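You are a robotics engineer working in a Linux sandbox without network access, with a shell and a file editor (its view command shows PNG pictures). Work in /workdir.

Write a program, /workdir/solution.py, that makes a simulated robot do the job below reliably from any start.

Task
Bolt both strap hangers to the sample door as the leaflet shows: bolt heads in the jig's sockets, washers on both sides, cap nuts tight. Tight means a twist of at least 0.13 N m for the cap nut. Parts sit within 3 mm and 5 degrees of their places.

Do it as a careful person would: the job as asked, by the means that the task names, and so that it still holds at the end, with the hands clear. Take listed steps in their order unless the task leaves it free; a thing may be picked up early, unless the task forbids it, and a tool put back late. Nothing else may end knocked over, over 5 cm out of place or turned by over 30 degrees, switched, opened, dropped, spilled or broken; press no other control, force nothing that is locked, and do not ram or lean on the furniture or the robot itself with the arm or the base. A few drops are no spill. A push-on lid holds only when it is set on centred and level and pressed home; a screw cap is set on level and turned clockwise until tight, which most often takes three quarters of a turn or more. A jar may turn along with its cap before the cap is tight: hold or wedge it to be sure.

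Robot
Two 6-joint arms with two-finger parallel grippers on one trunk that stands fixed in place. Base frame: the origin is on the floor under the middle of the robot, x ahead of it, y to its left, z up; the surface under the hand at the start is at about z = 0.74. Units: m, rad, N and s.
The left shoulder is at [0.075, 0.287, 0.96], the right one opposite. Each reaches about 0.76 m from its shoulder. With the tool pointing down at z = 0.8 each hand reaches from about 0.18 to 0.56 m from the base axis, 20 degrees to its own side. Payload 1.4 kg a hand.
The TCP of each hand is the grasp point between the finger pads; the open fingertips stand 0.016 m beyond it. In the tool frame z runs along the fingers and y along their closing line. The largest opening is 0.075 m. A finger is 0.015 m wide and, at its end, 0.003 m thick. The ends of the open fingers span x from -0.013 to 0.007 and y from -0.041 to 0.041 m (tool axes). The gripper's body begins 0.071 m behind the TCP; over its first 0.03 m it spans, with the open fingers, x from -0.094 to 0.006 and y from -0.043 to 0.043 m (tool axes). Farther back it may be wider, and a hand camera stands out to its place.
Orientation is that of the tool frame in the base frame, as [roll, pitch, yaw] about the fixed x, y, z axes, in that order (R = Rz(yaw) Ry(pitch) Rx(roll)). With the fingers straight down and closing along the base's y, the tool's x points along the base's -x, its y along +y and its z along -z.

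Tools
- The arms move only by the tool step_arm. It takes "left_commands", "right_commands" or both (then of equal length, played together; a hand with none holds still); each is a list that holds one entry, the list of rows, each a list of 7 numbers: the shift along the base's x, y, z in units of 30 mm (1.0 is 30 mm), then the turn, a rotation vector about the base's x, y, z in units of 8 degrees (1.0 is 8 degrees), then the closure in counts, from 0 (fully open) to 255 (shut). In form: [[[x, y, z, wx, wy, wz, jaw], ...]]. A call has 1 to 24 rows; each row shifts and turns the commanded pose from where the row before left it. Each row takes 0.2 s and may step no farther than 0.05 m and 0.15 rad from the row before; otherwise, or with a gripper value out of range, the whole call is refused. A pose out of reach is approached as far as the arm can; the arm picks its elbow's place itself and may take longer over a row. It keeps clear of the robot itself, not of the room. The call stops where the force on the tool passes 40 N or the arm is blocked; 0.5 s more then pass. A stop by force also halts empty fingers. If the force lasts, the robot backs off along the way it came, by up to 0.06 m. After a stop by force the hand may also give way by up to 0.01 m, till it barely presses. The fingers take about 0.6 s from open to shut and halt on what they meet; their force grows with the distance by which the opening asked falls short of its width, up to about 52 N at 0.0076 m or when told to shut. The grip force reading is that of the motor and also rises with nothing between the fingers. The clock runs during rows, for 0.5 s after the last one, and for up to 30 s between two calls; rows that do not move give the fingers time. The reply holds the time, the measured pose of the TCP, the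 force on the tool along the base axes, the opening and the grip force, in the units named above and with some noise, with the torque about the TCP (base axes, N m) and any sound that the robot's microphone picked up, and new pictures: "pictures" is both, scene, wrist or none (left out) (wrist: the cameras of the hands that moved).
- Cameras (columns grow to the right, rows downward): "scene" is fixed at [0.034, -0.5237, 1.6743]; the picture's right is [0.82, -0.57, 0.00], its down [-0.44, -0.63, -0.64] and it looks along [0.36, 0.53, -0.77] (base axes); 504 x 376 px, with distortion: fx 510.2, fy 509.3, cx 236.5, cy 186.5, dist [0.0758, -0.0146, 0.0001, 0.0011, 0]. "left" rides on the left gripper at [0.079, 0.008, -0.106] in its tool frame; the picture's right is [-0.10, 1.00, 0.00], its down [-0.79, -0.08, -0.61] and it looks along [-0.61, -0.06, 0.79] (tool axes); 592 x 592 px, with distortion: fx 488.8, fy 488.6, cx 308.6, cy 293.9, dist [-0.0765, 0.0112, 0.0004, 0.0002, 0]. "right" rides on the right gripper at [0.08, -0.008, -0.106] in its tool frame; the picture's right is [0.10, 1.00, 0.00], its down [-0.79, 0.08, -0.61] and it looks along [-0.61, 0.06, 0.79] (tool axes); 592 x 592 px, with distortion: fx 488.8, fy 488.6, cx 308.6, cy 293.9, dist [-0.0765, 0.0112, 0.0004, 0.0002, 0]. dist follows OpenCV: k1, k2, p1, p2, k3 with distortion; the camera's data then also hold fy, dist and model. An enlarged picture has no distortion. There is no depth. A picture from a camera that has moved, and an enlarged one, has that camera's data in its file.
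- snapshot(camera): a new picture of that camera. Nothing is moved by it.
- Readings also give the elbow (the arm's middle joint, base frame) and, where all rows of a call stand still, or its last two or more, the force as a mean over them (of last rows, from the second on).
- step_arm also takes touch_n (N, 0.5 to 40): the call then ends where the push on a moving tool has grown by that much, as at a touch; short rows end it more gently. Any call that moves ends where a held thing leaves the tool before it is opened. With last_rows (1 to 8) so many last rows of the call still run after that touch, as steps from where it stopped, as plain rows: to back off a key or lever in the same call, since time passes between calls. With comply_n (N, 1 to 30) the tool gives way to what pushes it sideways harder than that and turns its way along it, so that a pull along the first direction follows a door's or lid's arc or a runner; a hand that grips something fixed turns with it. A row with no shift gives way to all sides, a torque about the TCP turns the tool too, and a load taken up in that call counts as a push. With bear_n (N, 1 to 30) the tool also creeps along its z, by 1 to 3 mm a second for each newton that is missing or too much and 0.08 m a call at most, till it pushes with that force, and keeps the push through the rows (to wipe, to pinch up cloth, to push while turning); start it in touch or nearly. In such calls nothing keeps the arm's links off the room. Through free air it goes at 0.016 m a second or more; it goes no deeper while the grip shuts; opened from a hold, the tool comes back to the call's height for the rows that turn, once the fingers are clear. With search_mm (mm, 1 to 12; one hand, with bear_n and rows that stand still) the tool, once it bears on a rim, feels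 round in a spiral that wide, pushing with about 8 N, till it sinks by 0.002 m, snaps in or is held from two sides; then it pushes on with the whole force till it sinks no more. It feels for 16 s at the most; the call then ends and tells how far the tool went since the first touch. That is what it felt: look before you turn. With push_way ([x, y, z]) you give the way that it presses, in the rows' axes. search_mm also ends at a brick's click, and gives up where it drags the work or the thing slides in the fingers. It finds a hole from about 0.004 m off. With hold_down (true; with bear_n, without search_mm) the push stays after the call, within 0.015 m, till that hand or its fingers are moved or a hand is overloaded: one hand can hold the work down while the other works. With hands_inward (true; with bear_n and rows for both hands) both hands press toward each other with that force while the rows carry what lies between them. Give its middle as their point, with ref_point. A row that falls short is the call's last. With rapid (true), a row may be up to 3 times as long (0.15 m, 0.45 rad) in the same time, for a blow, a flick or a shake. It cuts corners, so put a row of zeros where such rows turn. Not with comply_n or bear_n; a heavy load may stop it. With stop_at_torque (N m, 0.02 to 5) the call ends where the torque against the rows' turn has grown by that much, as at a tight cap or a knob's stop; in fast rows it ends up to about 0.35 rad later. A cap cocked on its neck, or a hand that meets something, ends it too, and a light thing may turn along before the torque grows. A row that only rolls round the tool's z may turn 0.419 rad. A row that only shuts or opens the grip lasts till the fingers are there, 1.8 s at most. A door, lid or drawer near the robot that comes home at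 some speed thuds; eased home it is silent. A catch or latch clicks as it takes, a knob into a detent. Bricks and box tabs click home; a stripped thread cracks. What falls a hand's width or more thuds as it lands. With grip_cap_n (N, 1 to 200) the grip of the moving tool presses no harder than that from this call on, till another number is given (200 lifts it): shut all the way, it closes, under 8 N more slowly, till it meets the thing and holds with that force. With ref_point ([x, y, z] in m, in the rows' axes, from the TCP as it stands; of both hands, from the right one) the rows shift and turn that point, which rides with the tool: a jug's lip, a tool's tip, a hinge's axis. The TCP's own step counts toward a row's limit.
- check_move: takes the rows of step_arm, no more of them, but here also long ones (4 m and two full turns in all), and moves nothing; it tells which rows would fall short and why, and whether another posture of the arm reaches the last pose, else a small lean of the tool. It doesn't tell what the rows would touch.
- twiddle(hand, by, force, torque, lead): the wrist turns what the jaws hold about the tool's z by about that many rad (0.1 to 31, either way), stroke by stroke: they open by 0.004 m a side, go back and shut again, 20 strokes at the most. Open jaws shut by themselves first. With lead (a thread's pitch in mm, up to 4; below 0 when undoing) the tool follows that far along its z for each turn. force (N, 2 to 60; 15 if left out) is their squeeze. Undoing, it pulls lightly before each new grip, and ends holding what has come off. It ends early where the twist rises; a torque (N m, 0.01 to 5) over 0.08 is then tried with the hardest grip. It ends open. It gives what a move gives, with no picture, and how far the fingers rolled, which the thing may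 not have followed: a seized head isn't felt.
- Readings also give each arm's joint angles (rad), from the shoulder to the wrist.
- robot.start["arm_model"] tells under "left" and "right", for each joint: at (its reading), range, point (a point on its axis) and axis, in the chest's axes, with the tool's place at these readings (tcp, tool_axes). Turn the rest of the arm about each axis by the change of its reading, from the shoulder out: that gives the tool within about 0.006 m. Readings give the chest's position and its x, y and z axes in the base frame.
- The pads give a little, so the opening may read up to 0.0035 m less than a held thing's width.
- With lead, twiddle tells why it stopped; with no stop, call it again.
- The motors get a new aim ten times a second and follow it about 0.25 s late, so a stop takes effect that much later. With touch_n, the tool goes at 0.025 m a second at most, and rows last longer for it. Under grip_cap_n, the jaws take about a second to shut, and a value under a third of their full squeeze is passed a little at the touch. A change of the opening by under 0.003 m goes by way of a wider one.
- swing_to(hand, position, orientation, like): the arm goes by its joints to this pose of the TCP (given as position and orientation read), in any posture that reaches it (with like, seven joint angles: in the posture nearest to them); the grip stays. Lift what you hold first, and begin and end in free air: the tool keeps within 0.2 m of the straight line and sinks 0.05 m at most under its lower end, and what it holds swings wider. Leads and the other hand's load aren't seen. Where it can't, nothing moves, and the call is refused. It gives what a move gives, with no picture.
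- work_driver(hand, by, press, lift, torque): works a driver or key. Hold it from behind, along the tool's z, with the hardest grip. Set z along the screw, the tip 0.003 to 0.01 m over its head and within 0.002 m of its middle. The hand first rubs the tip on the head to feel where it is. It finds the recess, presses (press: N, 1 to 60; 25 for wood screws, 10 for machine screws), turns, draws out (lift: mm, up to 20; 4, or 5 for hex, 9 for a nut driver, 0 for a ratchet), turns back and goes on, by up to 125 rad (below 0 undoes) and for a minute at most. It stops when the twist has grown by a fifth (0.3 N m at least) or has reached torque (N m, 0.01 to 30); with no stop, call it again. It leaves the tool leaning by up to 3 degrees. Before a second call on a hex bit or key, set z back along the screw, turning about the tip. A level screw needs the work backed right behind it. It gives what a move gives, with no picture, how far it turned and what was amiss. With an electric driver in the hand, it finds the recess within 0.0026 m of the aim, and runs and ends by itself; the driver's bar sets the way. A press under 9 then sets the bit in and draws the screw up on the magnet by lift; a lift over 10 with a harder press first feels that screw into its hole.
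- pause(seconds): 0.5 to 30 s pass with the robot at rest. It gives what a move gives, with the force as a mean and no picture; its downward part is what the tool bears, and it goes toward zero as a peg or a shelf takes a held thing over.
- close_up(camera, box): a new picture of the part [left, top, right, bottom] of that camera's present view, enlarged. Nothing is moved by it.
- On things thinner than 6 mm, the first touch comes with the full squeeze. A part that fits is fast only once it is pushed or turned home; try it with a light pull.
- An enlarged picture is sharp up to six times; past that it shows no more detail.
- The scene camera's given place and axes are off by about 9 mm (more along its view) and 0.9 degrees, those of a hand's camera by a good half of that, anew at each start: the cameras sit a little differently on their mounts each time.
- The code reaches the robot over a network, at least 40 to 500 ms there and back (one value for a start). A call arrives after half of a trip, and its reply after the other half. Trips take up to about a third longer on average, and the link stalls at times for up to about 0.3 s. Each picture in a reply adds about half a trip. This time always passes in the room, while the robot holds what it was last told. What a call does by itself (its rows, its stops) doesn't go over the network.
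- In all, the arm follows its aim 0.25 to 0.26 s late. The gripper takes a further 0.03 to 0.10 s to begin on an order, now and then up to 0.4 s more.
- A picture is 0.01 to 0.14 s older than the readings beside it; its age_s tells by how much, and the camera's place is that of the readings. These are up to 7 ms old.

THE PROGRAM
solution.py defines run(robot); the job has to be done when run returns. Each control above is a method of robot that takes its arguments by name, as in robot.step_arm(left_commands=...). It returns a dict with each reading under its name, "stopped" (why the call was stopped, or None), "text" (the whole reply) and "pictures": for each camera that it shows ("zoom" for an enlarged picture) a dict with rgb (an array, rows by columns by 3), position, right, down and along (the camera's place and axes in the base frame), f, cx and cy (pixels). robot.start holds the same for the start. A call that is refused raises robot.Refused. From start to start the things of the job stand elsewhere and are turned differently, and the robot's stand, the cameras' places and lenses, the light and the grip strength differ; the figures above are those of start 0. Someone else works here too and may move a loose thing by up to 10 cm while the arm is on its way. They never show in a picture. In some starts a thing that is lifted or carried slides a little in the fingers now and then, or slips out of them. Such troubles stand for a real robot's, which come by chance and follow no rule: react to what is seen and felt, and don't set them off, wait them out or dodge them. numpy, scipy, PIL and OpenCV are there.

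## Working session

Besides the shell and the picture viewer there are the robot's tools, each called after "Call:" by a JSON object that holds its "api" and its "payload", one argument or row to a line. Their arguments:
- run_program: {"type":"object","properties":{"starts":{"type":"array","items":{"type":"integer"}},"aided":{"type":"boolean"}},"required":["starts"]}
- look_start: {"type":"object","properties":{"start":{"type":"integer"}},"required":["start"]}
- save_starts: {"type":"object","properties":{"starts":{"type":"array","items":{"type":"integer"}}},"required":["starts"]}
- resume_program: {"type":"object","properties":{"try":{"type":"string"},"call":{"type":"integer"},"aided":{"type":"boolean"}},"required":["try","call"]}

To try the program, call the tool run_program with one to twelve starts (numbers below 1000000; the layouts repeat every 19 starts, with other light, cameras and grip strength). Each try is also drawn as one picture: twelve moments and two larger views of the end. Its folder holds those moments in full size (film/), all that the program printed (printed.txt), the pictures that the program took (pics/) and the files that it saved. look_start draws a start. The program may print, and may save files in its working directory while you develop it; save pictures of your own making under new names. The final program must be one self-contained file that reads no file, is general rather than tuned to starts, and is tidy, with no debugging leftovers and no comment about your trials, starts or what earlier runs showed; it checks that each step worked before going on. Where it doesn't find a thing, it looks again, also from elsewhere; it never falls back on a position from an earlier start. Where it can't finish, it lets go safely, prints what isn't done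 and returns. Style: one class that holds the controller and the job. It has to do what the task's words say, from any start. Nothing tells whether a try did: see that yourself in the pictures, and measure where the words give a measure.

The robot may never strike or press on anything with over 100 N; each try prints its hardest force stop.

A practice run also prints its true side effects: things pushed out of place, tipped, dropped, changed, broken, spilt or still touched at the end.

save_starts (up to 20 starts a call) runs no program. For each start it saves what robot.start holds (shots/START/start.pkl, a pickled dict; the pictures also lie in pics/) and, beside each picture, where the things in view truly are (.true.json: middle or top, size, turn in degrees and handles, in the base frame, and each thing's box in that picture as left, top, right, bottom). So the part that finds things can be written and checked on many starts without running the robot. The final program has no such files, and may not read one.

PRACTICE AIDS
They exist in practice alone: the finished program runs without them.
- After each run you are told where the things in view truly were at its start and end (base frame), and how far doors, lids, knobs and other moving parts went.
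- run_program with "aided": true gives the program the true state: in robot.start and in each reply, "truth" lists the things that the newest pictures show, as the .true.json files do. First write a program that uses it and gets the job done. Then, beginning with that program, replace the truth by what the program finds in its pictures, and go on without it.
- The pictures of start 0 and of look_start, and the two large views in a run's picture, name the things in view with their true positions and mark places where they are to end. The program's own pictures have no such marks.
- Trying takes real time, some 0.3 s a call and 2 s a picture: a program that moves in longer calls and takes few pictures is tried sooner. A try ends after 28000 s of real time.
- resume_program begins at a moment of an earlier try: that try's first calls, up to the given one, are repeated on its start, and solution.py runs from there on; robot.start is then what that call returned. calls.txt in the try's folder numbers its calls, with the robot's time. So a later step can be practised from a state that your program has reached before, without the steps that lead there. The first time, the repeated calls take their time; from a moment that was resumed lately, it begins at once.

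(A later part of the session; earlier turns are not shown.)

Call:
{"api": "run_program", "payload": {
  "starts": [7],
  "aided": true
}}

```text
start 7: the program ran to its end; ended at 5 s after 14 calls; force stops 0; side effects: none; picture: runs/003_start7/film.png
truly, at the start (base frame, m): sample door middle [0.433, 0.361, 0.77], turned -101.0 degrees; strap hanger middle [0.683, 0.392, 0.756], turned 4.0 degrees; strap hanger middle [0.768, 0.399, 0.756], turned 4.0 degrees; door bolt middle [0.587, -0.118, 0.77], turned -83.0 degrees; black washer middle [0.527, -0.121, 0.762], turned -87.0 degrees; black washer middle [0.472, -0.124, 0.762], turned -87.0 degrees; door bolt middle [0.589, -0.165, 0.77], turned -96.0 degrees; black washer middle [0.529, -0.169, 0.762], turned -87.0 degrees; black washer middle [0.474, -0.172, 0.762], turned -87.0 degrees; door bolt middle [0.592, -0.213, 0.77], turned -73.0 degrees; black washer middle [0.532, -0.217, 0.762], turned -87.0 degrees; black washer middle [0.477, -0.22, 0.762], turned -87.0 degrees; door bolt middle [0.594, -0.261, 0.77], turned -89.0 degrees; black washer middle [0.535, -0.265, 0.762], turned -87.0 degrees; black washer middle [0.48, -0.268, 0.762], turned -87.0 degrees; cap nut middle [0.417, -0.127, 0.762], turned -87.0 degrees
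truly, at the end (base frame, m): sample door middle [0.433, 0.361, 0.77], turned -101.0 degrees; strap hanger middle [0.683, 0.392, 0.756], turned 4.0 degrees; strap hanger middle [0.768, 0.399, 0.756], turned 4.0 degrees; door bolt middle [0.587, -0.118, 0.77], turned -83.0 degrees; black washer middle [0.527, -0.121, 0.762], turned -87.0 degrees; black washer middle [0.472, -0.124, 0.762], turned -87.0 degrees; door bolt middle [0.589, -0.165, 0.77], turned -96.0 degrees; black washer middle [0.529, -0.169, 0.762], turned -87.0 degrees; black washer middle [0.474, -0.172, 0.762], turned -87.0 degrees; door bolt middle [0.592, -0.213, 0.77], turned -73.0 degrees; black washer middle [0.532, -0.217, 0.762], turned -87.0 degrees; black washer middle [0.477, -0.22, 0.762], turned -87.0 degrees; door bolt middle [0.594, -0.261, 0.77], turned -89.0 degrees; black washer middle [0.535, -0.265, 0.762], turned -87.0 degrees; black washer middle [0.48, -0.268, 0.762], turned -87.0 degrees; cap nut middle [0.417, -0.127, 0.762], turned -87.0 degrees
has an f, cx and cy of its own
leaf5 {'position': array([0.1477, 0.0457, 1.8591]), 'right': array([-0.2705, -0.9627,  0.    ]), 'down': array([-0.9184,  0.2581, -0.2999]), 'along': array([ 0.2887, -0.0811, -0.954 ]), 'f': 2800.0, 'cx': 171.8, 'cy': 1016.1, 'age_s': 0.078, 'rgb': (376, 504, 3)} 7.03 times; it has an f, cx and cy of its own
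leaf6 {'position': array([0.1477, 0.0457, 1.8591]), 'right': array([-0.2705, -0.9627,  0.    ]), 'down': array([-0.9184,  0.2581, -0.2999]), 'along': array([ 0.2887, -0.0811, -0.954 ]), 'f': 2780.7, 'cx': 783.2, 'cy': 685.5, 'age_s': 0.105, 'rgb': (376, 504, 3)} 6.98 times; it has an f, cx and cy of its own
leaf7 {'position': array([0.1477, 0.0457, 1.8591]), 'right': array([-0.2705, -0.9627,  0.    ]), 'down': array([-0.9184,  0.2581, -0.2999]), 'along': array([ 0.2887, -0.0811, -0.954 ]), 'f': 2789.2, 'cx': 471.8, 'cy': 757.3, 'age_s': 0.065, 'rgb': (376, 504, 3)} 7.00 times; it has an f, cx and cy of its own
leaf8 {'position': array([0.1477, 0.0457, 1.8591]), 'right': array([-0.2705, -0.9627,  0.    ]), 'down': array([-0.9184,  0.2581, -0.2999]), 'along': array([ 0.2887, -0.0811, -0.954 ]), 'f': 2796.7, 'cx': 157.7, 'cy': 849.3, 'age_s': 0.081, 'rgb': (376, 504, 3)} 7.02 times; it has an f, cx and cy of its own
hang {'position': array([0.1477, 0.0457, 1.8591]), 'right': array([-0.2705, -0.9627,  0.    ]), 'down': array([-0.9184,  0.2581, -0.2999]), 'along': array([ 0.2887, -0.0811, -0.954 ]), 'f': 2155.5, 'cx': 1140.4, 'cy': 411.1, 'age_s': 0.108, 'rgb': (376, 504, 3)} 5.41 times; it has an f, cx and cy of its own
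door {'position': array([0.1477, 0.0457, 1.8591]), 'right': array([-0.2705, -0.9627,  0.    ]), 'down': array([-0.9184,  0.2581, -0.2999]), 'along': array([ 0.2887, -0.0811, -0.954 ]), 'f': 1585.1, 'cx': 807.7, 'cy': -13.9, 'age_s': 0.058, 'rgb': (376, 504, 3)} 3.98 times; it has an f, cx and cy of its own
jig {'position': array([0.1477, 0.0457, 1.8591]), 'right': array([-0.2705, -0.9627,  0.    ]), 'down': array([-0.9184,  0.2581, -0.2999]), 'along': array([ 0.2887, -0.0811, -0.954 ]), 'f': 1304.7, 'cx': 370.6, 'cy': 250.1, 'age_s': 0.085, 'rgb': (376, 504, 3)} 3.28 times; it has an f, cx and cy of its own
board {'position': array([0.1477, 0.0457, 1.8591]), 'right': array([-0.2705, -0.9627,  0.    ]), 'down': array([-0.9184,  0.2581, -0.2999]), 'along': array([ 0.2887, -0.0811, -0.954 ]), 'f': 1499.1, 'cx': 51.7, 'cy': 268.8, 'age_s': 0.101, 'rgb': (376, 504, 3)} 3.76 times; it has an f, cx and cy of its own
```

```bash
cd /workdir/runs/003_start7 && ls . pics film; head -c 3000 printed.txt; cat calls.txt; python3 -c "
import cv2,numpy as np
L=[cv2.imread(f'leaf{i}.png') for i in range(9)]
cv2.imwrite('/workdir/tmp/leaf.png',np.vstack([np.hstack(L[i:i+3]) for i in (0,3,6)]))
L=[cv2.resize(cv2.imread(f'{i}.png'),None,fx=1.7,fy=1.7,interpolation=cv2.INTER_CUBIC) for i in ['hang','door','jig','board']]
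cv2.imwrite('/workdir/tmp/parts.png',np.vstack([np.hstack(L[i:i+2]) for i in (0,2)]))
"
```

```text
.:
board.png
calls.txt
door.png
film
film.png
hang.png
jig.png
leaf.png
leaf0.png
leaf1.png
leaf2.png
leaf3.png
leaf4.png
leaf5.png
leaf6.png
leaf7.png
leaf8.png
pics
printed.txt
solution.py

film:
00_0s.png
01_0s.png
02_0s.png
03_0s.png
04_0s.png
05_0s.png
06_5s.png
07_5s.png
08_5s.png
09_5s.png
10_5s.png
11_5s.png

pics:
000_left.json
000_left.png
000_right.json
000_right.png
000_scene.json
000_scene.png
001_zoom.json
001_zoom.png
002_zoom.json
002_zoom.png
003_zoom.json
003_zoom.png
004_zoom.json
004_zoom.png
005_zoom.json
005_zoom.png
006_zoom.json
006_zoom.png
007_zoom.json
007_zoom.png
008_zoom.json
008_zoom.png
009_zoom.json
009_zoom.png
010_zoom.json
010_zoom.png
011_zoom.json
011_zoom.png
012_zoom.json
012_zoom.png
013_zoom.json
013_zoom.png
014_zoom.json
014_zoom.png
leaf {'position': array([0.1477, 0.0457, 1.8591]), 'right': array([-0.2705, -0.9627,  0.    ]), 'down': array([-0.9184,  0.2581, -0.2999]), 'along': array([ 0.2887, -0.0811, -0.954 ]), 'f': 1092.1, 'cx': 371.2, 'cy': 506.4, 'age_s': 0.101, 'rgb': (376, 504, 3)} 2.74 times; it has an f, cx and cy of its own
dict_keys(['stopped', 'text', '2.74 times; it has an f, cx and cy of its own', 'truth', 'pictures'])
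[{'name': 'sample door', 'centre': [0.433, 0.361, 0.77], 'size': [0.26, 0.2, 0.06], 'yaw': -101.0, 'tilt': 0, 'foot_top_z': [0.74, 0.8]}, {'name': 'strap hanger', 'centre': [0.683, 0.392, 0.756], 'size': [0.056, 0.188, 0.033], 'yaw': 4.0, 'tilt': 0, 'foot_top_z': [0.74, 0.773]}, {'name': 'strap hanger', 'centre': [0.768, 0.399, 0.756], 'size': [0.056, 0.188, 0.033], 'yaw': 4.0, 'tilt': 0, 'foot_top_z': [0.74, 0.773]}, {'name': 'door bolt', 'centre': [0.587, -0.118, 0.77], 'size': [0.014, 0.017, 0.044], 'yaw': -83.0, 'tilt': 0, 'foot_top_z': [0.748, 0.792]}, {'name': 'black washer', 'centre': [0.527, -0.121, 0.762], 'size': [0.025, 0.025, 0.002], 'yaw': -87.0, 'tilt': 0, 'foot_top_z': [0.761, 0.763]}, {'name': 'black washer', 'centre': [0.472, -0.124, 0.762], 'size': [0.025, 0.025, 0.002], 'yaw': -87.0, 'tilt': 0, 'foot_top_z': [0.761, 0.763]}, {'name': 'door bolt', 'centre': [0.589, -0.165, 0.77], 'size': [0.014, 0.017, 0.044], 'yaw': -96.0, 'tilt': 0, 'foot_top_z': [0.748, 0.792]}, {'name': 'black washer', 'centre': [0.529, -0.169, 0.762], 'size': [0.025, 0.025, 0.002], 'yaw': -87.0, 'tilt': 0, 'foot_top_z': [0.761, 0.763]}, {'name': 'black washer', 'centre': [0.474, -0.172, 0.762], 'size': [0.025, 0.025, 0.002], 'yaw': -87.0, 'tilt': 0, 'foot_top_z': [0.761, 0.763]}, {'name': 'door bolt', 'centre': [0.592, -0.213, 0.77], 'size': [0.014, 0.017, 0.044], 'yaw': -73.0, 'tilt': 0, 'foot_top_z': [0.748, 0.792]}, {'name': 'black washer', 'centre': [0.532, -0.217, 0.762], 'size': [0.025, 0.025, 0.002], 'yaw': -87.0, 'tilt': 0, 'foot_top_z': [0.761, 0.763]}, {'name': 'black washer', 'centre': [0.477, -0.22, 0.762], 'size': [0.025, 0.025, 0.002], 'yaw': -87.0, 'tilt': 0, 'foot_top_z': [0.761, 0.763]}, {'name': 'door bolt', 'centre': [0.594, -0.261, 0.77], 'size': [0.014, 0.017,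 0.044], 'yaw': -89.0, 'tilt': 0, 'foot_top_z': [0.748, 0.792]}, {'name': 'black washer', 'centre': [0.535, -0.265, 0.762], 'size': [0.025, 0.025, 0.002], 'yaw': -87.0, 'tilt': 0, 'foot_top_z': [0.761, 0.763]}, {'name': 'black washer', 'centre': [0.48, -0.268, 0.762], 'size': [0.025, 0.025, 0.002], 'yaw': -87.0, 'tilt': 0, 'foot_top_z': [0.761, 0.763]}, {'name': 'cap nut', 'centre': [0.417, -0.127, 0.762], 'size': [0.018, 0.02, 0.02], 'yaw': -87.0, 'tilt': 0, 'foot_top_z': [0.752, 0.772]}]
leaf0 {'position': array([0.1477, 0.0457, 1.8591]), 'right': array([-0.2705, -0.9627,  0.    ]), 'down': array([-0.9184,  0.2581, -0.2999]), 'along': array([ 0.2887, -0.0811, -0.954 ]), 'f': 2810.8, 'cx': 890.8, 'cy': 1107.0, 'age_s': 0.118, 'rgb': (376, 504, 3)} 7.06 times; it has an f, cx and 1 0.2 s close_up
2 0.5 s close_up
3 0.9 s close_up
4 1.2 s close_up
5 1.6 s close_up
6 1.9 s close_up
7 2.3 s close_up
8 2.6 s close_up
9 3.0 s close_up
10 3.4 s close_up
11 3.7 s close_up
12 4.1 s close_up
13 4.4 s close_up
14 4.8 s close_up
```

View /workdir/tmp/leaf.png

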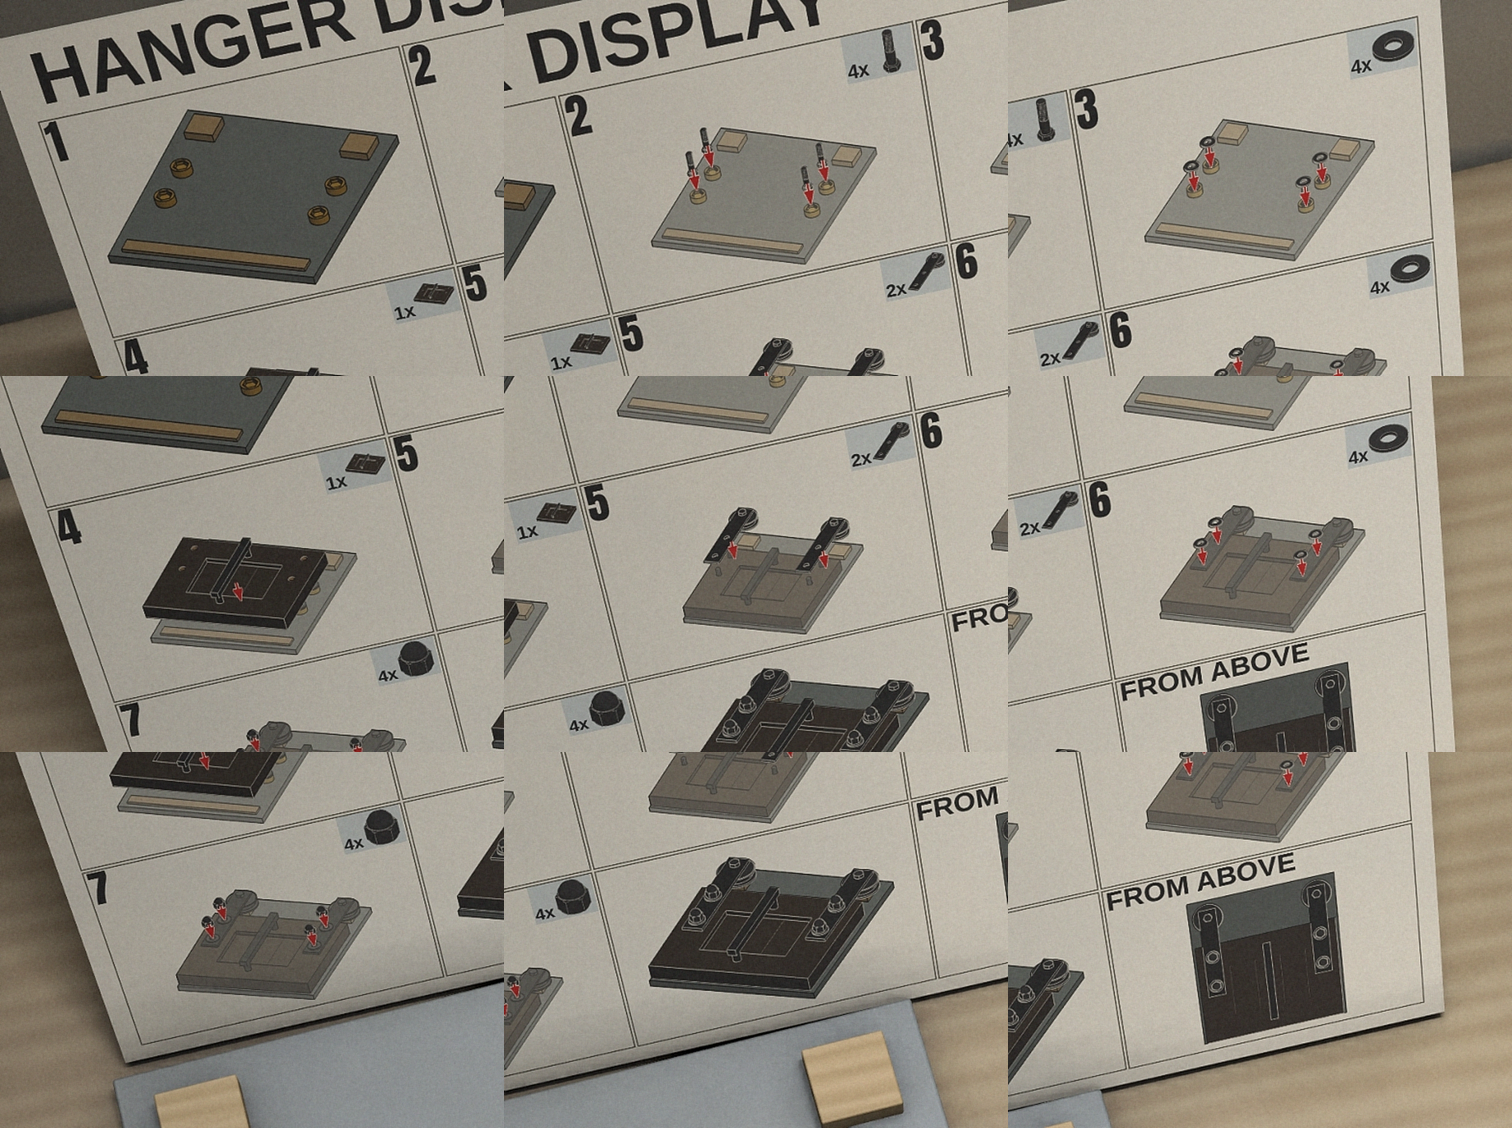

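View /workdir/tmp/parts.png

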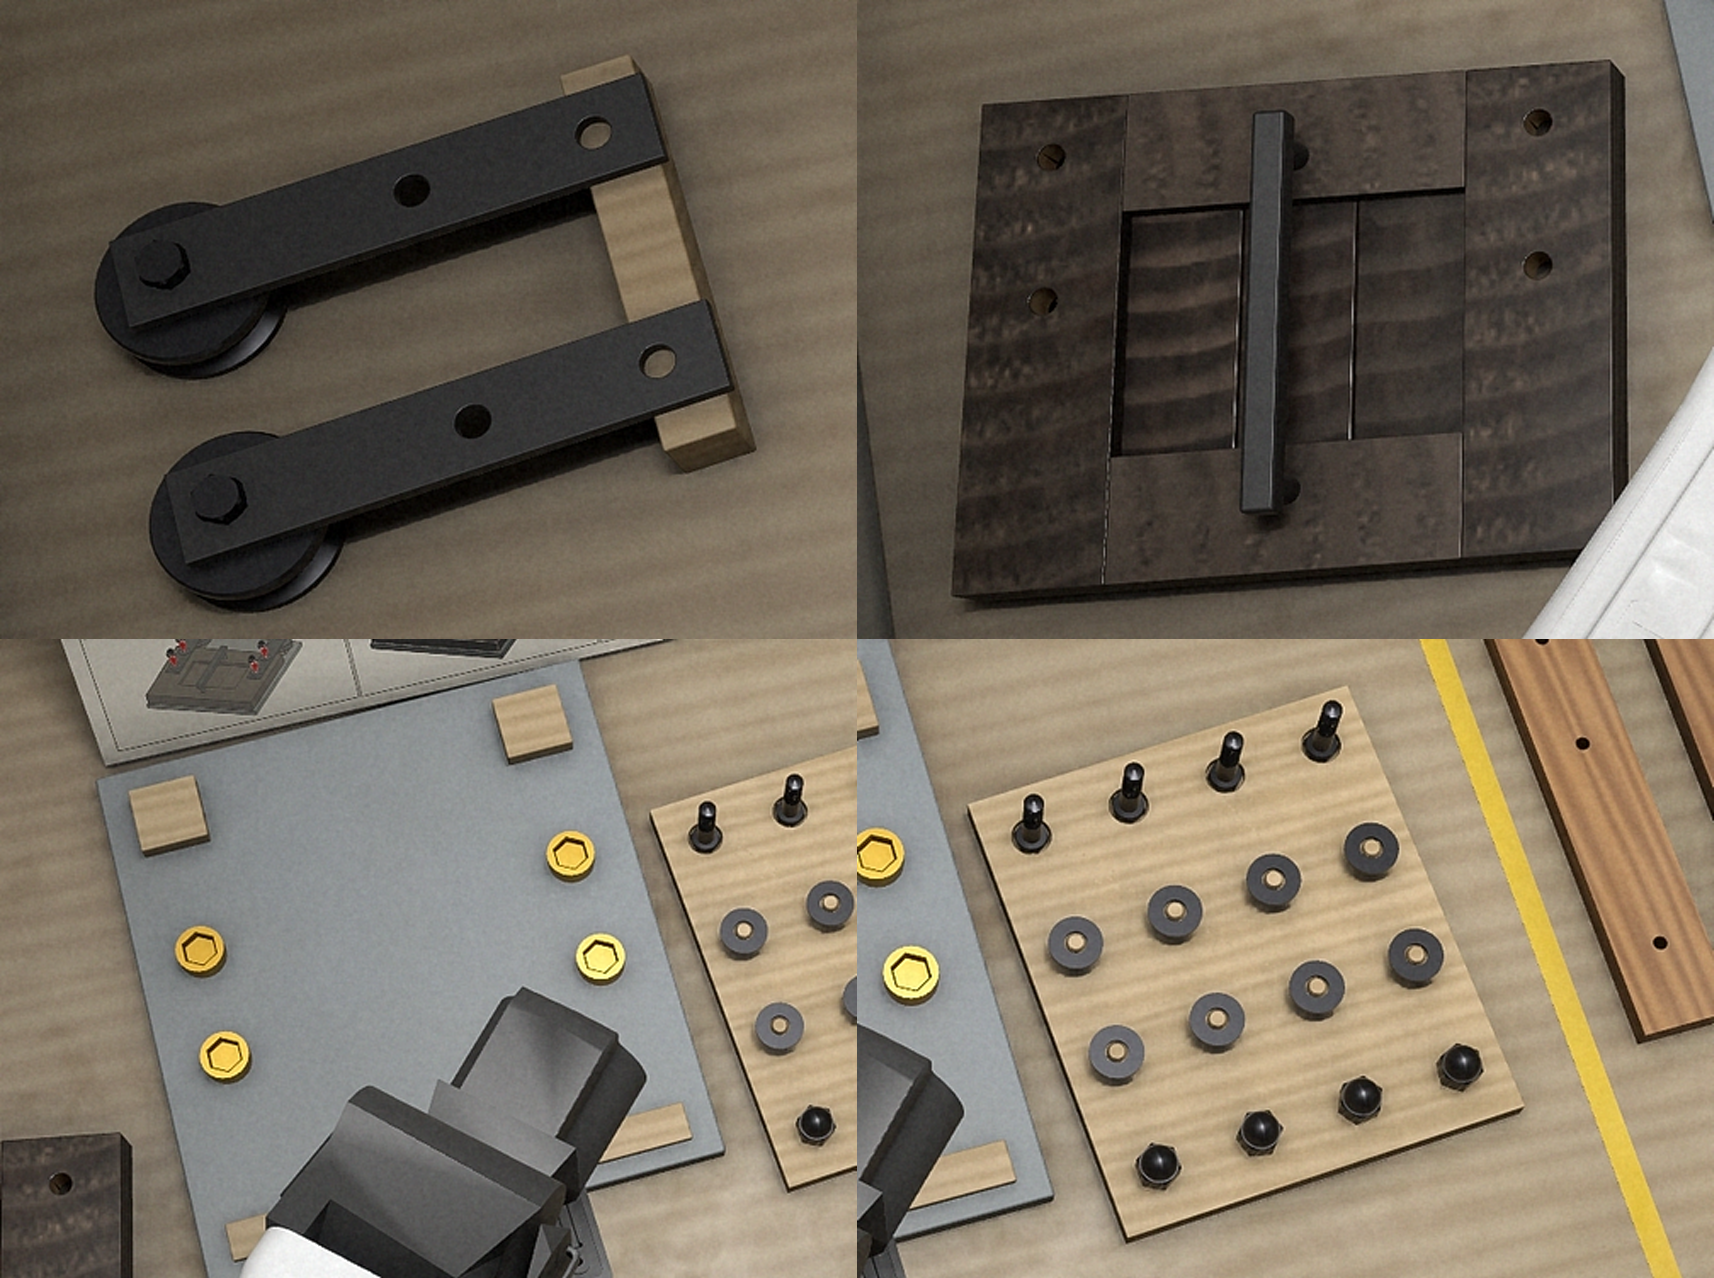

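Call:
{"api": "save_starts", "payload": {
  "starts": [19,20,21,22,23,24,25,26,27,28,29,30,31,32,33,34,35,36,37]
}}

```text
shots/19: start.pkl, pics/000_scene.true.json, pics/000_right.true.json, pics/000_left.true.json
shots/20: start.pkl, pics/000_scene.true.json, pics/000_right.true.json, pics/000_left.true.json
shots/21: start.pkl, pics/000_scene.true.json, pics/000_right.true.json, pics/000_left.true.json
shots/22: start.pkl, pics/000_scene.true.json, pics/000_right.true.json, pics/000_left.true.json
shots/23: start.pkl, pics/000_scene.true.json, pics/000_right.true.json, pics/000_left.true.json
shots/24: start.pkl, pics/000_scene.true.json, pics/000_right.true.json, pics/000_left.true.json
shots/25: start.pkl, pics/000_scene.true.json, pics/000_right.true.json, pics/000_left.true.json
shots/26: start.pkl, pics/000_scene.true.json, pics/000_right.true.json, pics/000_left.true.json
shots/27: start.pkl, pics/000_scene.true.json, pics/000_right.true.json, pics/000_left.true.json
shots/28: start.pkl, pics/000_scene.true.json, pics/000_right.true.json, pics/000_left.true.json
shots/29: start.pkl, pics/000_scene.true.json, pics/000_right.true.json, pics/000_left.true.json
shots/30: start.pkl, pics/000_scene.true.json, pics/000_right.true.json, pics/000_left.true.json
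shots/31: start.pkl, pics/000_scene.true.json, pics/000_right.true.json, pics/000_left.true.json
shots/32: start.pkl, pics/000_scene.true.json, pics/000_right.true.json, pics/000_left.true.json
shots/33: start.pkl, pics/000_scene.true.json, pics/000_right.true.json, pics/000_left.true.json
shots/34: start.pkl, pics/000_scene.true.json, pics/000_right.true.json, pics/000_left.true.json
shots/35: start.pkl, pics/000_scene.true.json, pics/000_right.true.json, pics/000_left.true.json
shots/36: start.pkl, pics/000_scene.true.json, pics/000_right.true.json, pics/000_left.true.json
shots/37: start.pkl, pics/000_scene.true.json, pics/000_right.true.json, pics/000_left.true.json
```

```bash
cd /workdir && mkdir -p dev && cat > dev/layout.py <<'EOF'
import pickle, json, numpy as np, cv2
from scipy.optimize import least_squares
from scipy.spatial.transform import Rotation as Ro
np.set_printoptions(precision=3, suppress=True, linewidth=200)
def proj(p,R,t,X):
    c=(X-t)@R; x=c[:,:2]/c[:,2:]; r2=(x**2).sum(1,keepdims=True); d=p['dist']
    x=x*(1+d[0]*r2+d[1]*r2**2)
    return x*[p['f'],p['fy']]+[p['cx'],p['cy']]
for i in range(38):
    d=pickle.load(open(f'shots/{i}/start.pkl','rb')); p=d['pictures']['scene']
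    T=json.load(open(f'shots/{i}/pics/000_scene.true.json'))['things']
    R0=np.array([p['right'],p['down'],p['along']]).T; t0=p['position']
    def res(v):
        R=Ro.from_rotvec(v[:3]).as_matrix()@R0; t=t0+v[3:]; o=[v[:3]/0.01,v[3:]/0.006]
        for th in T:
            s=np.array(th['size'])/2; C=np.array([[a,b,c] for a in(-1,1) for b in(-1,1) for c in(-1,1)])*s
            C=C@Ro.from_euler('z',th['yaw'],degrees=True).as_matrix().T+th['centre']
            u=proj(p,R,t,C); b=np.array(th['box'],float)
            if b[0]>0 and b[1]>0 and b[2]<503 and b[3]<375: o.append(((u.min(0)+u.max(0))/2-(b[:2]+b[2:])/2)/0.4)
        return np.concatenate(o)
    s=least_squares(res,np.zeros(6)); v=s.x
    R=Ro.from_rotvec(v[:3]).as_matrix()@R0; t=t0+v[3:]
    im=p['rgb'].astype(float); hsv=cv2.cvtColor(p['rgb'],cv2.COLOR_RGB2HSV)
    m=((hsv[...,1]>150)&(hsv[...,0]>15)&(hsv[...,0]<32)&(hsv[...,2]>50)).astype(np.uint8)
    n,l,st,c=cv2.connectedComponentsWithStats(m)
    S=[]
    for k in range(1,n):
        if 15<st[k,4]<200:
            x=cv2.undistortPoints(c[k].reshape(1,1,2),np.array([[p['f'],0,p['cx']],[0,p['fy'],p['cy']],[0,0,1]]),p['dist']).ravel()
            r=R@[x[0],x[1],1]; X=t+r*(0.758-t[2])/r[2]
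            if -0.12<X[1]<0.3: S.append(X[:2])
    S.sort(key=lambda x:(x[1]<0.07,x[0]))
    H=[th for th in T if th['name']=='strap hanger']
    print(i,'cam',t0,'c%.0f'%s.cost,' '.join('(%.3f %.3f L%.2f R%.2f)'%(x[0],x[1],np.hypot(x[0]-.06,x[1]-.3),np.hypot(x[0]-.06,x[1]+.3)) for x in S), H[-1]['centre'][:2])
EOF
python3 dev/layout.py
```

```text
0 cam [ 0.034 -0.524  1.674] c471 (0.540 0.167 L0.50 R0.67) (0.599 0.163 L0.56 R0.71) (0.536 -0.039 L0.58 R0.54) (0.594 -0.042 L0.63 R0.59) [0.782, 0.379]Traceback (most recent call last):
  File "/workdir/dev/layout.py", line 21, in <module>
    s=least_squares(res,np.zeros(6)); v=s.x
    return func(*args, **kwargs)
    vector_fun = VectorFunction(
        fun_wrapped,
    ...<6 lines>...
        workers=workers
    )
    self._update_fun()
    ~~~~~~~~~~~~~~~~^^
    self.f = self.fun_wrapped(xp_copy(self.x))
             ~~~~~~~~~~~~~~~~^^^^^^^^^^^^^^^^^
    return np.atleast_1d(self.fun(x))
                         ~~~~~~~~^^^
    return self.f(x, *self.args, **self.kwargs)
           ~~~~~~^^^^^^^^^^^^^^^^^^^^^^^^^^^^^^
  File "/workdir/dev/layout.py", line 18, in res
    u=proj(p,R,t,C); b=np.array(th['box'],float)
                                ~~^^^^^^^
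KeyError: 'box'
```

```bash
cd /workdir && python3 - <<'EOF'
import json
T=json.load(open('shots/1/pics/000_scene.true.json'))
print([t for t in T['things'] if 'box' not in t][:3], T.keys())
EOF
sed -i "s/        for th in T:/        for th in [t for t in T if 'box' in t and t['name'] in ('black washer','door bolt','cap nut','strap hanger')]:/" dev/layout.py && python3 dev/layout.py
```

```text
[{'name': 'black washer', 'centre': [0.476, -0.273, 0.762], 'size': [0.025, 0.025, 0.002], 'yaw': -80.0, 'tilt': 0, 'foot_top_z': [0.761, 0.763]}] dict_keys(['time_s', 'things'])
0 cam [ 0.034 -0.524  1.674] c39 (0.531 0.155 L0.49 R0.66) (0.591 0.155 L0.55 R0.70) (0.532 -0.044 L0.58 R0.54) (0.592 -0.044 L0.63 R0.59) [0.782, 0.379]
1 cam [0.234 0.067 1.811] c58 (0.533 0.158 L0.49 R0.66) (0.593 0.158 L0.55 R0.70) (0.595 -0.044 L0.64 R0.59) [0.764, 0.384]
2 cam [0.072 0.418 2.128] c10 (0.538 0.155 L0.50 R0.66) (0.596 0.157 L0.55 R0.70) (0.595 -0.044 L0.64 R0.59) [0.795, 0.424]
3 cam [ 0.298 -0.561  1.486] c101 (0.532 -0.049 L0.59 R0.53) (0.593 -0.046 L0.64 R0.59) [0.759, 0.401]
4 cam [ 0.214 -0.586  1.673] c72 (0.533 0.156 L0.49 R0.66) (0.593 0.155 L0.55 R0.70) (0.532 -0.045 L0.59 R0.54) (0.593 -0.045 L0.63 R0.59) [0.785, 0.403]
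5 cam [ 0.216 -0.209  1.865] c20 (0.533 0.157 L0.49 R0.66) (0.593 0.156 L0.55 R0.70) (0.533 -0.043 L0.58 R0.54) (0.593 -0.043 L0.63 R0.59) [0.794, 0.386]
6 cam [0.191 0.248 1.829] c22 (0.596 0.156 L0.55 R0.70) [0.792, 0.424]
7 cam [0.148 0.046 1.859] c11 (0.538 0.157 L0.50 R0.66) (0.596 0.157 L0.56 R0.70) (0.599 -0.045 L0.64 R0.60) [0.768, 0.399]
8 cam [-0.291 -0.832  2.123] c16 (0.531 0.156 L0.49 R0.66) (0.592 0.158 L0.55 R0.70) [0.788, 0.397]
9 cam [0.266 0.101 1.843] c11 (0.596 0.155 L0.55 R0.70) (0.597 -0.045 L0.64 R0.59) [0.791, 0.401]
10 cam [ 0.266 -0.274  1.864] c25 (0.531 0.157 L0.49 R0.66) (0.591 0.157 L0.55 R0.70) (0.533 -0.042 L0.58 R0.54) (0.594 -0.042 L0.63 R0.59) [0.796, 0.414]
11 cam [0.256 0.198 1.889] c15 (0.598 0.155 L0.56 R0.70) (0.537 -0.046 L0.59 R0.54) (0.597 -0.046 L0.64 R0.59) [0.777, 0.39]
12 cam [ 0.207 -0.536  1.761] c38 (0.534 0.154 L0.50 R0.66) (0.593 0.154 L0.55 R0.70) (0.533 -0.045 L0.59 R0.54) (0.593 -0.045 L0.63 R0.59) [0.806, 0.423]
13 cam [0.241 0.145 1.892] c16 (0.599 0.155 L0.56 R0.71) (0.597 -0.046 L0.64 R0.59) [0.789, 0.39]
14 cam [0.208 0.231 1.793] c17 (0.539 0.154 L0.50 R0.66) (0.594 0.156 L0.55 R0.70) (0.596 -0.043 L0.64 R0.59) [0.799, 0.42]
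15 cam [0.252 0.177 1.8  ] c23 (0.539 0.157 L0.50 R0.66) (0.595 0.158 L0.55 R0.70) (0.535 -0.044 L0.59 R0.54) (0.595 -0.044 L0.64 R0.59) [0.765, 0.409]
16 cam [0.108 0.142 1.762] c33 (0.536 0.156 L0.50 R0.66) (0.597 0.156 L0.56 R0.70) (0.596 -0.044 L0.64 R0.59) [0.751, 0.387]
17 cam [0.209 0.138 1.82 ] c17 (0.537 0.157 L0.50 R0.66) (0.594 0.157 L0.55 R0.70) (0.536 -0.045 L0.59 R0.54) (0.594 -0.044 L0.64 R0.59) [0.78, 0.415]
18 cam [0.197 0.146 1.8  ] c15 (0.538 0.157 L0.50 R0.66) (0.596 0.156 L0.56 R0.70) (0.536 -0.046 L0.59 R0.54) (0.599 -0.047 L0.64 R0.60) [0.758, 0.387]
19 cam [ 0.161 -0.556  1.715] c16 (0.533 0.156 L0.49 R0.66) (0.594 0.155 L0.55 R0.70) (0.533 -0.044 L0.58 R0.54) (0.593 -0.044 L0.63 R0.59) [0.782, 0.379]
20 cam [0.224 0.14  1.808] c20 (0.538 0.156 L0.50 R0.66) (0.596 0.155 L0.56 R0.70) (0.595 -0.045 L0.64 R0.59) [0.764, 0.384]
21 cam [0.211 0.203 1.84 ] c23 (0.598 0.156 L0.56 R0.71) (0.597 -0.046 L0.64 R0.59) [0.795, 0.424]
22 cam [ 0.167 -0.177  1.864] c26 (0.593 0.156 L0.55 R0.70) (0.534 -0.043 L0.59 R0.54) (0.593 -0.043 L0.63 R0.59) [0.759, 0.401]
23 cam [-0.007 -0.678  1.793] c72  [0.785, 0.403]
24 cam [-0.476 -0.863  1.283] c120 (0.533 -0.053 L0.59 R0.53) (0.592 -0.055 L0.64 R0.59) [0.709, 0.389]
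25 cam [0.065 0.267 2.157] c26 (0.539 0.155 L0.50 R0.66) (0.600 0.156 L0.56 R0.71) [0.792, 0.424]
26 cam [ 0.137 -0.151  1.84 ] c17 (0.532 -0.044 L0.58 R0.54) (0.593 -0.043 L0.63 R0.59) [0.768, 0.399]
27 cam [ 0.131 -0.59   1.732] c29 (0.533 0.155 L0.49 R0.66) (0.592 0.155 L0.55 R0.70) (0.532 -0.045 L0.58 R0.54) (0.592 -0.045 L0.63 R0.59) [0.788, 0.397]
28 cam [0.247 0.138 1.927] c15 (0.597 0.156 L0.56 R0.70) (0.539 -0.045 L0.59 R0.54) (0.596 -0.044 L0.64 R0.59) [0.791, 0.401]
29 cam [0.23  0.195 1.885] c16 (0.597 0.155 L0.56 R0.70) (0.535 -0.046 L0.59 R0.54) (0.595 -0.044 L0.64 R0.59) [0.796, 0.414]
30 cam [ 0.247 -0.057  1.904] c23 (0.532 0.158 L0.49 R0.66) (0.593 0.158 L0.55 R0.70) (0.535 -0.043 L0.59 R0.54) (0.594 -0.042 L0.63 R0.59) [0.777, 0.39]
31 cam [ 0.123 -0.538  1.686] c41 (0.532 0.153 L0.49 R0.65) (0.592 0.153 L0.55 R0.70) (0.532 -0.046 L0.59 R0.54) (0.592 -0.045 L0.63 R0.59) [0.806, 0.423]
32 cam [ 0.217 -0.743  1.855] c22 (0.533 -0.044 L0.59 R0.54) (0.593 -0.045 L0.64 R0.59) [0.789, 0.39]
33 cam [0.164 0.183 1.782] c41 (0.536 0.158 L0.50 R0.66) (0.596 0.158 L0.55 R0.70) (0.535 -0.044 L0.59 R0.54) (0.596 -0.044 L0.64 R0.59) [0.799, 0.42]
34 cam [0.214 0.215 1.784] c39 (0.537 0.155 L0.50 R0.66) (0.597 0.155 L0.56 R0.70) (0.595 -0.045 L0.64 R0.59) [0.765, 0.409]
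35 cam [-0.048 -1.194  1.158] c22 (0.525 0.141 L0.49 R0.64) (0.587 0.144 L0.55 R0.69) (0.529 -0.053 L0.59 R0.53) (0.589 -0.052 L0.64 R0.58) [0.751, 0.387]
36 cam [0.227 0.17  1.886] c17 (0.536 0.156 L0.50 R0.66) (0.595 0.156 L0.55 R0.70) (0.536 -0.046 L0.59 R0.54) (0.596 -0.045 L0.64 R0.59) [0.78, 0.415]
37 cam [-0.18  -0.938  1.717] c24 (0.532 -0.045 L0.58 R0.54) [0.758, 0.387]
```

```bash
cd /workdir && cat > dev/kin.py <<'EOF'
import numpy as np
from scipy.spatial.transform import Rotation as Ro
def rot(v): return Ro.from_rotvec(v).as_matrix()
def rv(R): return Ro.from_matrix(R).as_rotvec()
def Rz(a): return rot([0,0,a])
def Ry(a): return rot([0,a,0])
def Rx(a): return rot([a,0,0])
DOWN=np.diag([-1.,1,-1])
def pose_of(r,h): return np.array(r[h+'_position']), Ro.from_euler('xyz',r[h+'_orientation']).as_matrix()
def ori(yaw,lean): return Rz(yaw)@Ry(-lean)@DOWN
EOF
cat > solution.py <<'EOF'
import numpy as np, cv2, pickle, time
from scipy.spatial.transform import Rotation as Ro
np.set_printoptions(precision=4, suppress=True, linewidth=200)
def rot(v): return Ro.from_rotvec(v).as_matrix()
def rv(R): return Ro.from_matrix(R).as_rotvec()
def Rz(a): return rot([0,0,a])
def Ry(a): return rot([0,a,0])
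def Rx(a): return rot([a,0,0])
DOWN=np.diag([-1.,1,-1])
def pose_of(r,h): return np.array(r[h+'_position']), Ro.from_euler('xyz',r[h+'_orientation']).as_matrix()
def ori(yaw,lean): return Rz(yaw)@Ry(-lean)@DOWN
D=np.radians
def run(robot):
    cmd={h:pose_of(robot.start,h) for h in ('left','right')}
    log=open('log.txt','w')
    def go(h,p,R,jaw=0,n=None,**kw):
        p0,R0=cmd[h]; d=np.array(p)-p0; w=rv(R@R0.T)
        n=n or max(1,int(np.ceil(max(np.linalg.norm(d)/0.03,np.linalg.norm(w)/0.12))))
        rows=[list(d/n/0.03)+list(w/n/D(8))+[jaw]]*n
        t=time.time()
        r=robot.step_arm(**{h+'_commands':[rows]},**kw)
        cmd[h]=(np.array(p,float),R)
        pm,Rm=pose_of(r,h)
        print(h,'t%.2f'%(time.time()-t),r['clock'],'cmd',np.array(p),'err mm',(pm-p)*1000,'deg',np.degrees(rv(Rm@R.T)).round(2),'q',r[h+'_joint angles'],'F',r[h+'_wrist_force'],r[h+'_torque'],r[h+'_finger_gap'],r['stopped'],file=log)
        return r
    def z(name, cam, box):
        t=time.time()
        r = robot.close_up(camera=cam, box=box)
        p = r['pictures']['zoom']
        print(name,'t%.2f'%(time.time()-t),file=log)
        cv2.imwrite(name+'.png', p['rgb'][:,:,::-1])
        return r
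    def snap(name,cam):
        t=time.time()
        r=robot.snapshot(camera=cam); cv2.imwrite(name+'.png', r['pictures'][cam]['rgb'][:,:,::-1])
        print(name,'t%.2f'%(time.time()-t),r['text'],file=log)
    r=go('left',[0.33,0.1,0.9],ori(0,0))
    print(r['text'])
    go('right',[0.35,-0.15,0.85],ori(0,0))
    sc=robot.start['pictures']['scene']
    def px(X):
        c=np.array(X)-sc['position']; return sc['cx']+sc['f']*(c@sc['right'])/(c@sc['along']), sc['cy']+sc['f']*(c@sc['down'])/(c@sc['along'])
    u,v=px([0.35,-0.15,0.92])
    z('g1','scene',[u-90,v-67,u+90,v+67])
    u,v=px([0.36,-0.15,0.86])
    z('g2','scene',[u-42,v-31,u+42,v+31])
    go('right',[0.35,-0.15,0.85],ori(0,0),jaw=255)
    z('g3','scene',[u-42,v-31,u+42,v+31])
    snap('g4','right')
    z('g5','right',[250,180,400,330])
    go('right',[0.35,-0.15,0.85],ori(D(80),0),jaw=170)
    z('g6','scene',[u-42,v-31,u+42,v+31])
    P=np.array([0.593,-0.044,0.86]); R=ori(D(26),D(32))
    go('right',P,R,jaw=220)
    snap('g7','right')
    go('right',P,R,jaw=220)
    for ax in range(3):
        for s in [1]*8+[-1]*16+[1]*8:
            P=P.copy(); P[ax]+=s*0.001
            go('right',P,R,jaw=220)
    rows=[[0.3,0.15,0,0,0,0,220]]*10
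    print(robot.check_move(right_commands=[rows])['text'])
EOF
```

```text
(no output)
```

Call:
{"api": "run_program", "payload": {
  "starts": [35]
}}

```text
start 35: the program ran to its end; ended at 94 s after 110 calls; force stops 0; side effects: none; picture: runs/005_start35/film.png
truly, at the start (base frame, m): sample door middle [0.459, 0.363, 0.77], turned -104.0 degrees; strap hanger middle [0.666, 0.387, 0.756], turned 0.0 degrees; strap hanger middle [0.751, 0.387, 0.756], turned 0.0 degrees; door bolt middle [0.516, -0.118, 0.77], turned -84.0 degrees; black washer middle [0.456, -0.12, 0.762], turned -88.0 degrees; black washer middle [0.401, -0.122, 0.762], turned -88.0 degrees; door bolt middle [0.517, -0.166, 0.77], turned -97.0 degrees; black washer middle [0.457, -0.168, 0.762], turned -88.0 degrees; black washer middle [0.402, -0.17, 0.762], turned -88.0 degrees; door bolt middle [0.519, -0.214, 0.77], turned -74.0 degrees; black washer middle [0.459, -0.216, 0.762], turned -88.0 degrees; black washer middle [0.404, -0.218, 0.762], turned -88.0 degrees; door bolt middle [0.521, -0.262, 0.77], turned -90.0 degrees; black washer middle [0.461, -0.264, 0.762], turned -88.0 degrees; black washer middle [0.406, -0.266, 0.762], turned -88.0 degrees; cap nut middle [0.346, -0.124, 0.762], turned -88.0 degrees
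truly, at the end (base frame, m): sample door middle [0.459, 0.363, 0.77], turned -104.0 degrees; strap hanger middle [0.666, 0.387, 0.756], turned 0.0 degrees; strap hanger middle [0.751, 0.387, 0.756], turned 0.0 degrees; door bolt middle [0.516, -0.118, 0.77], turned -84.0 degrees; black washer middle [0.456, -0.12, 0.762], turned -88.0 degrees; black washer middle [0.401, -0.122, 0.762], turned -88.0 degrees; door bolt middle [0.517, -0.166, 0.77], turned -97.0 degrees; black washer middle [0.457, -0.168, 0.762], turned -88.0 degrees; black washer middle [0.402, -0.17, 0.762], turned -88.0 degrees; door bolt middle [0.519, -0.214, 0.77], turned -74.0 degrees; black washer middle [0.459, -0.216, 0.762], turned -88.0 degrees; black washer middle [0.404, -0.218, 0.762], turned -88.0 degrees; door bolt middle [0.521, -0.262, 0.77], turned -90.0 degrees; black washer middle [0.461, -0.264, 0.762], turned -88.0 degrees; black washer middle [0.406, -0.266, 0.762], turned -88.0 degrees; cap nut middle [0.346, -0.124, 0.762], turned -88.0 degrees
clock: 1.2
left_position: [0.3255, 0.0977, 0.9083]
left_orientation: [-3.134, -0.002, 3.142]
left_wrist_force: [-0.6, -1.0, 2.4]
left_torque: [-0.05, 0.07, 0.06]
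left_finger_gap: 0.075
left_finger_force: 0.0
left_joint angles: [0.576, 0.401, 0.0, 1.628, 1.11, 1.564, 0.576]
left_elbow: [0.1627, 0.233, 1.203]
right_position: [0.2406, -0.483, 1.0183]
right_orientation: [-3.124, 0.002, 3.131]
right_wrist_force: [-0.4, 0.3, 0.6]
right_torque: [0.02, 0.0, 0.02]
right_finger_gap: 0.075
right_finger_force: 0.1
right_joint angles: [-0.677, 0.066, 0.0, 1.606, 1.459, 1.583, -0.667]
right_elbow: [0.0891, -0.323, 1.2231]
left joints allow a turn about the tool's z of: [2.793, -1.396]
chest position: [-0.0, -0.0001, 0.9598]
chest axes: [[1.0, 0.0, 0.0], [0.0, 1.0, 0.0], [0.0, 0.0, 1.0]]
right hand would fall short: row 3, 4, 5, 6, 7, 8, 9, 10 (row 3: the arm is stretched; short by 0.011 m and 0.0 rad; no clear posture reaches the last pose from here)
```

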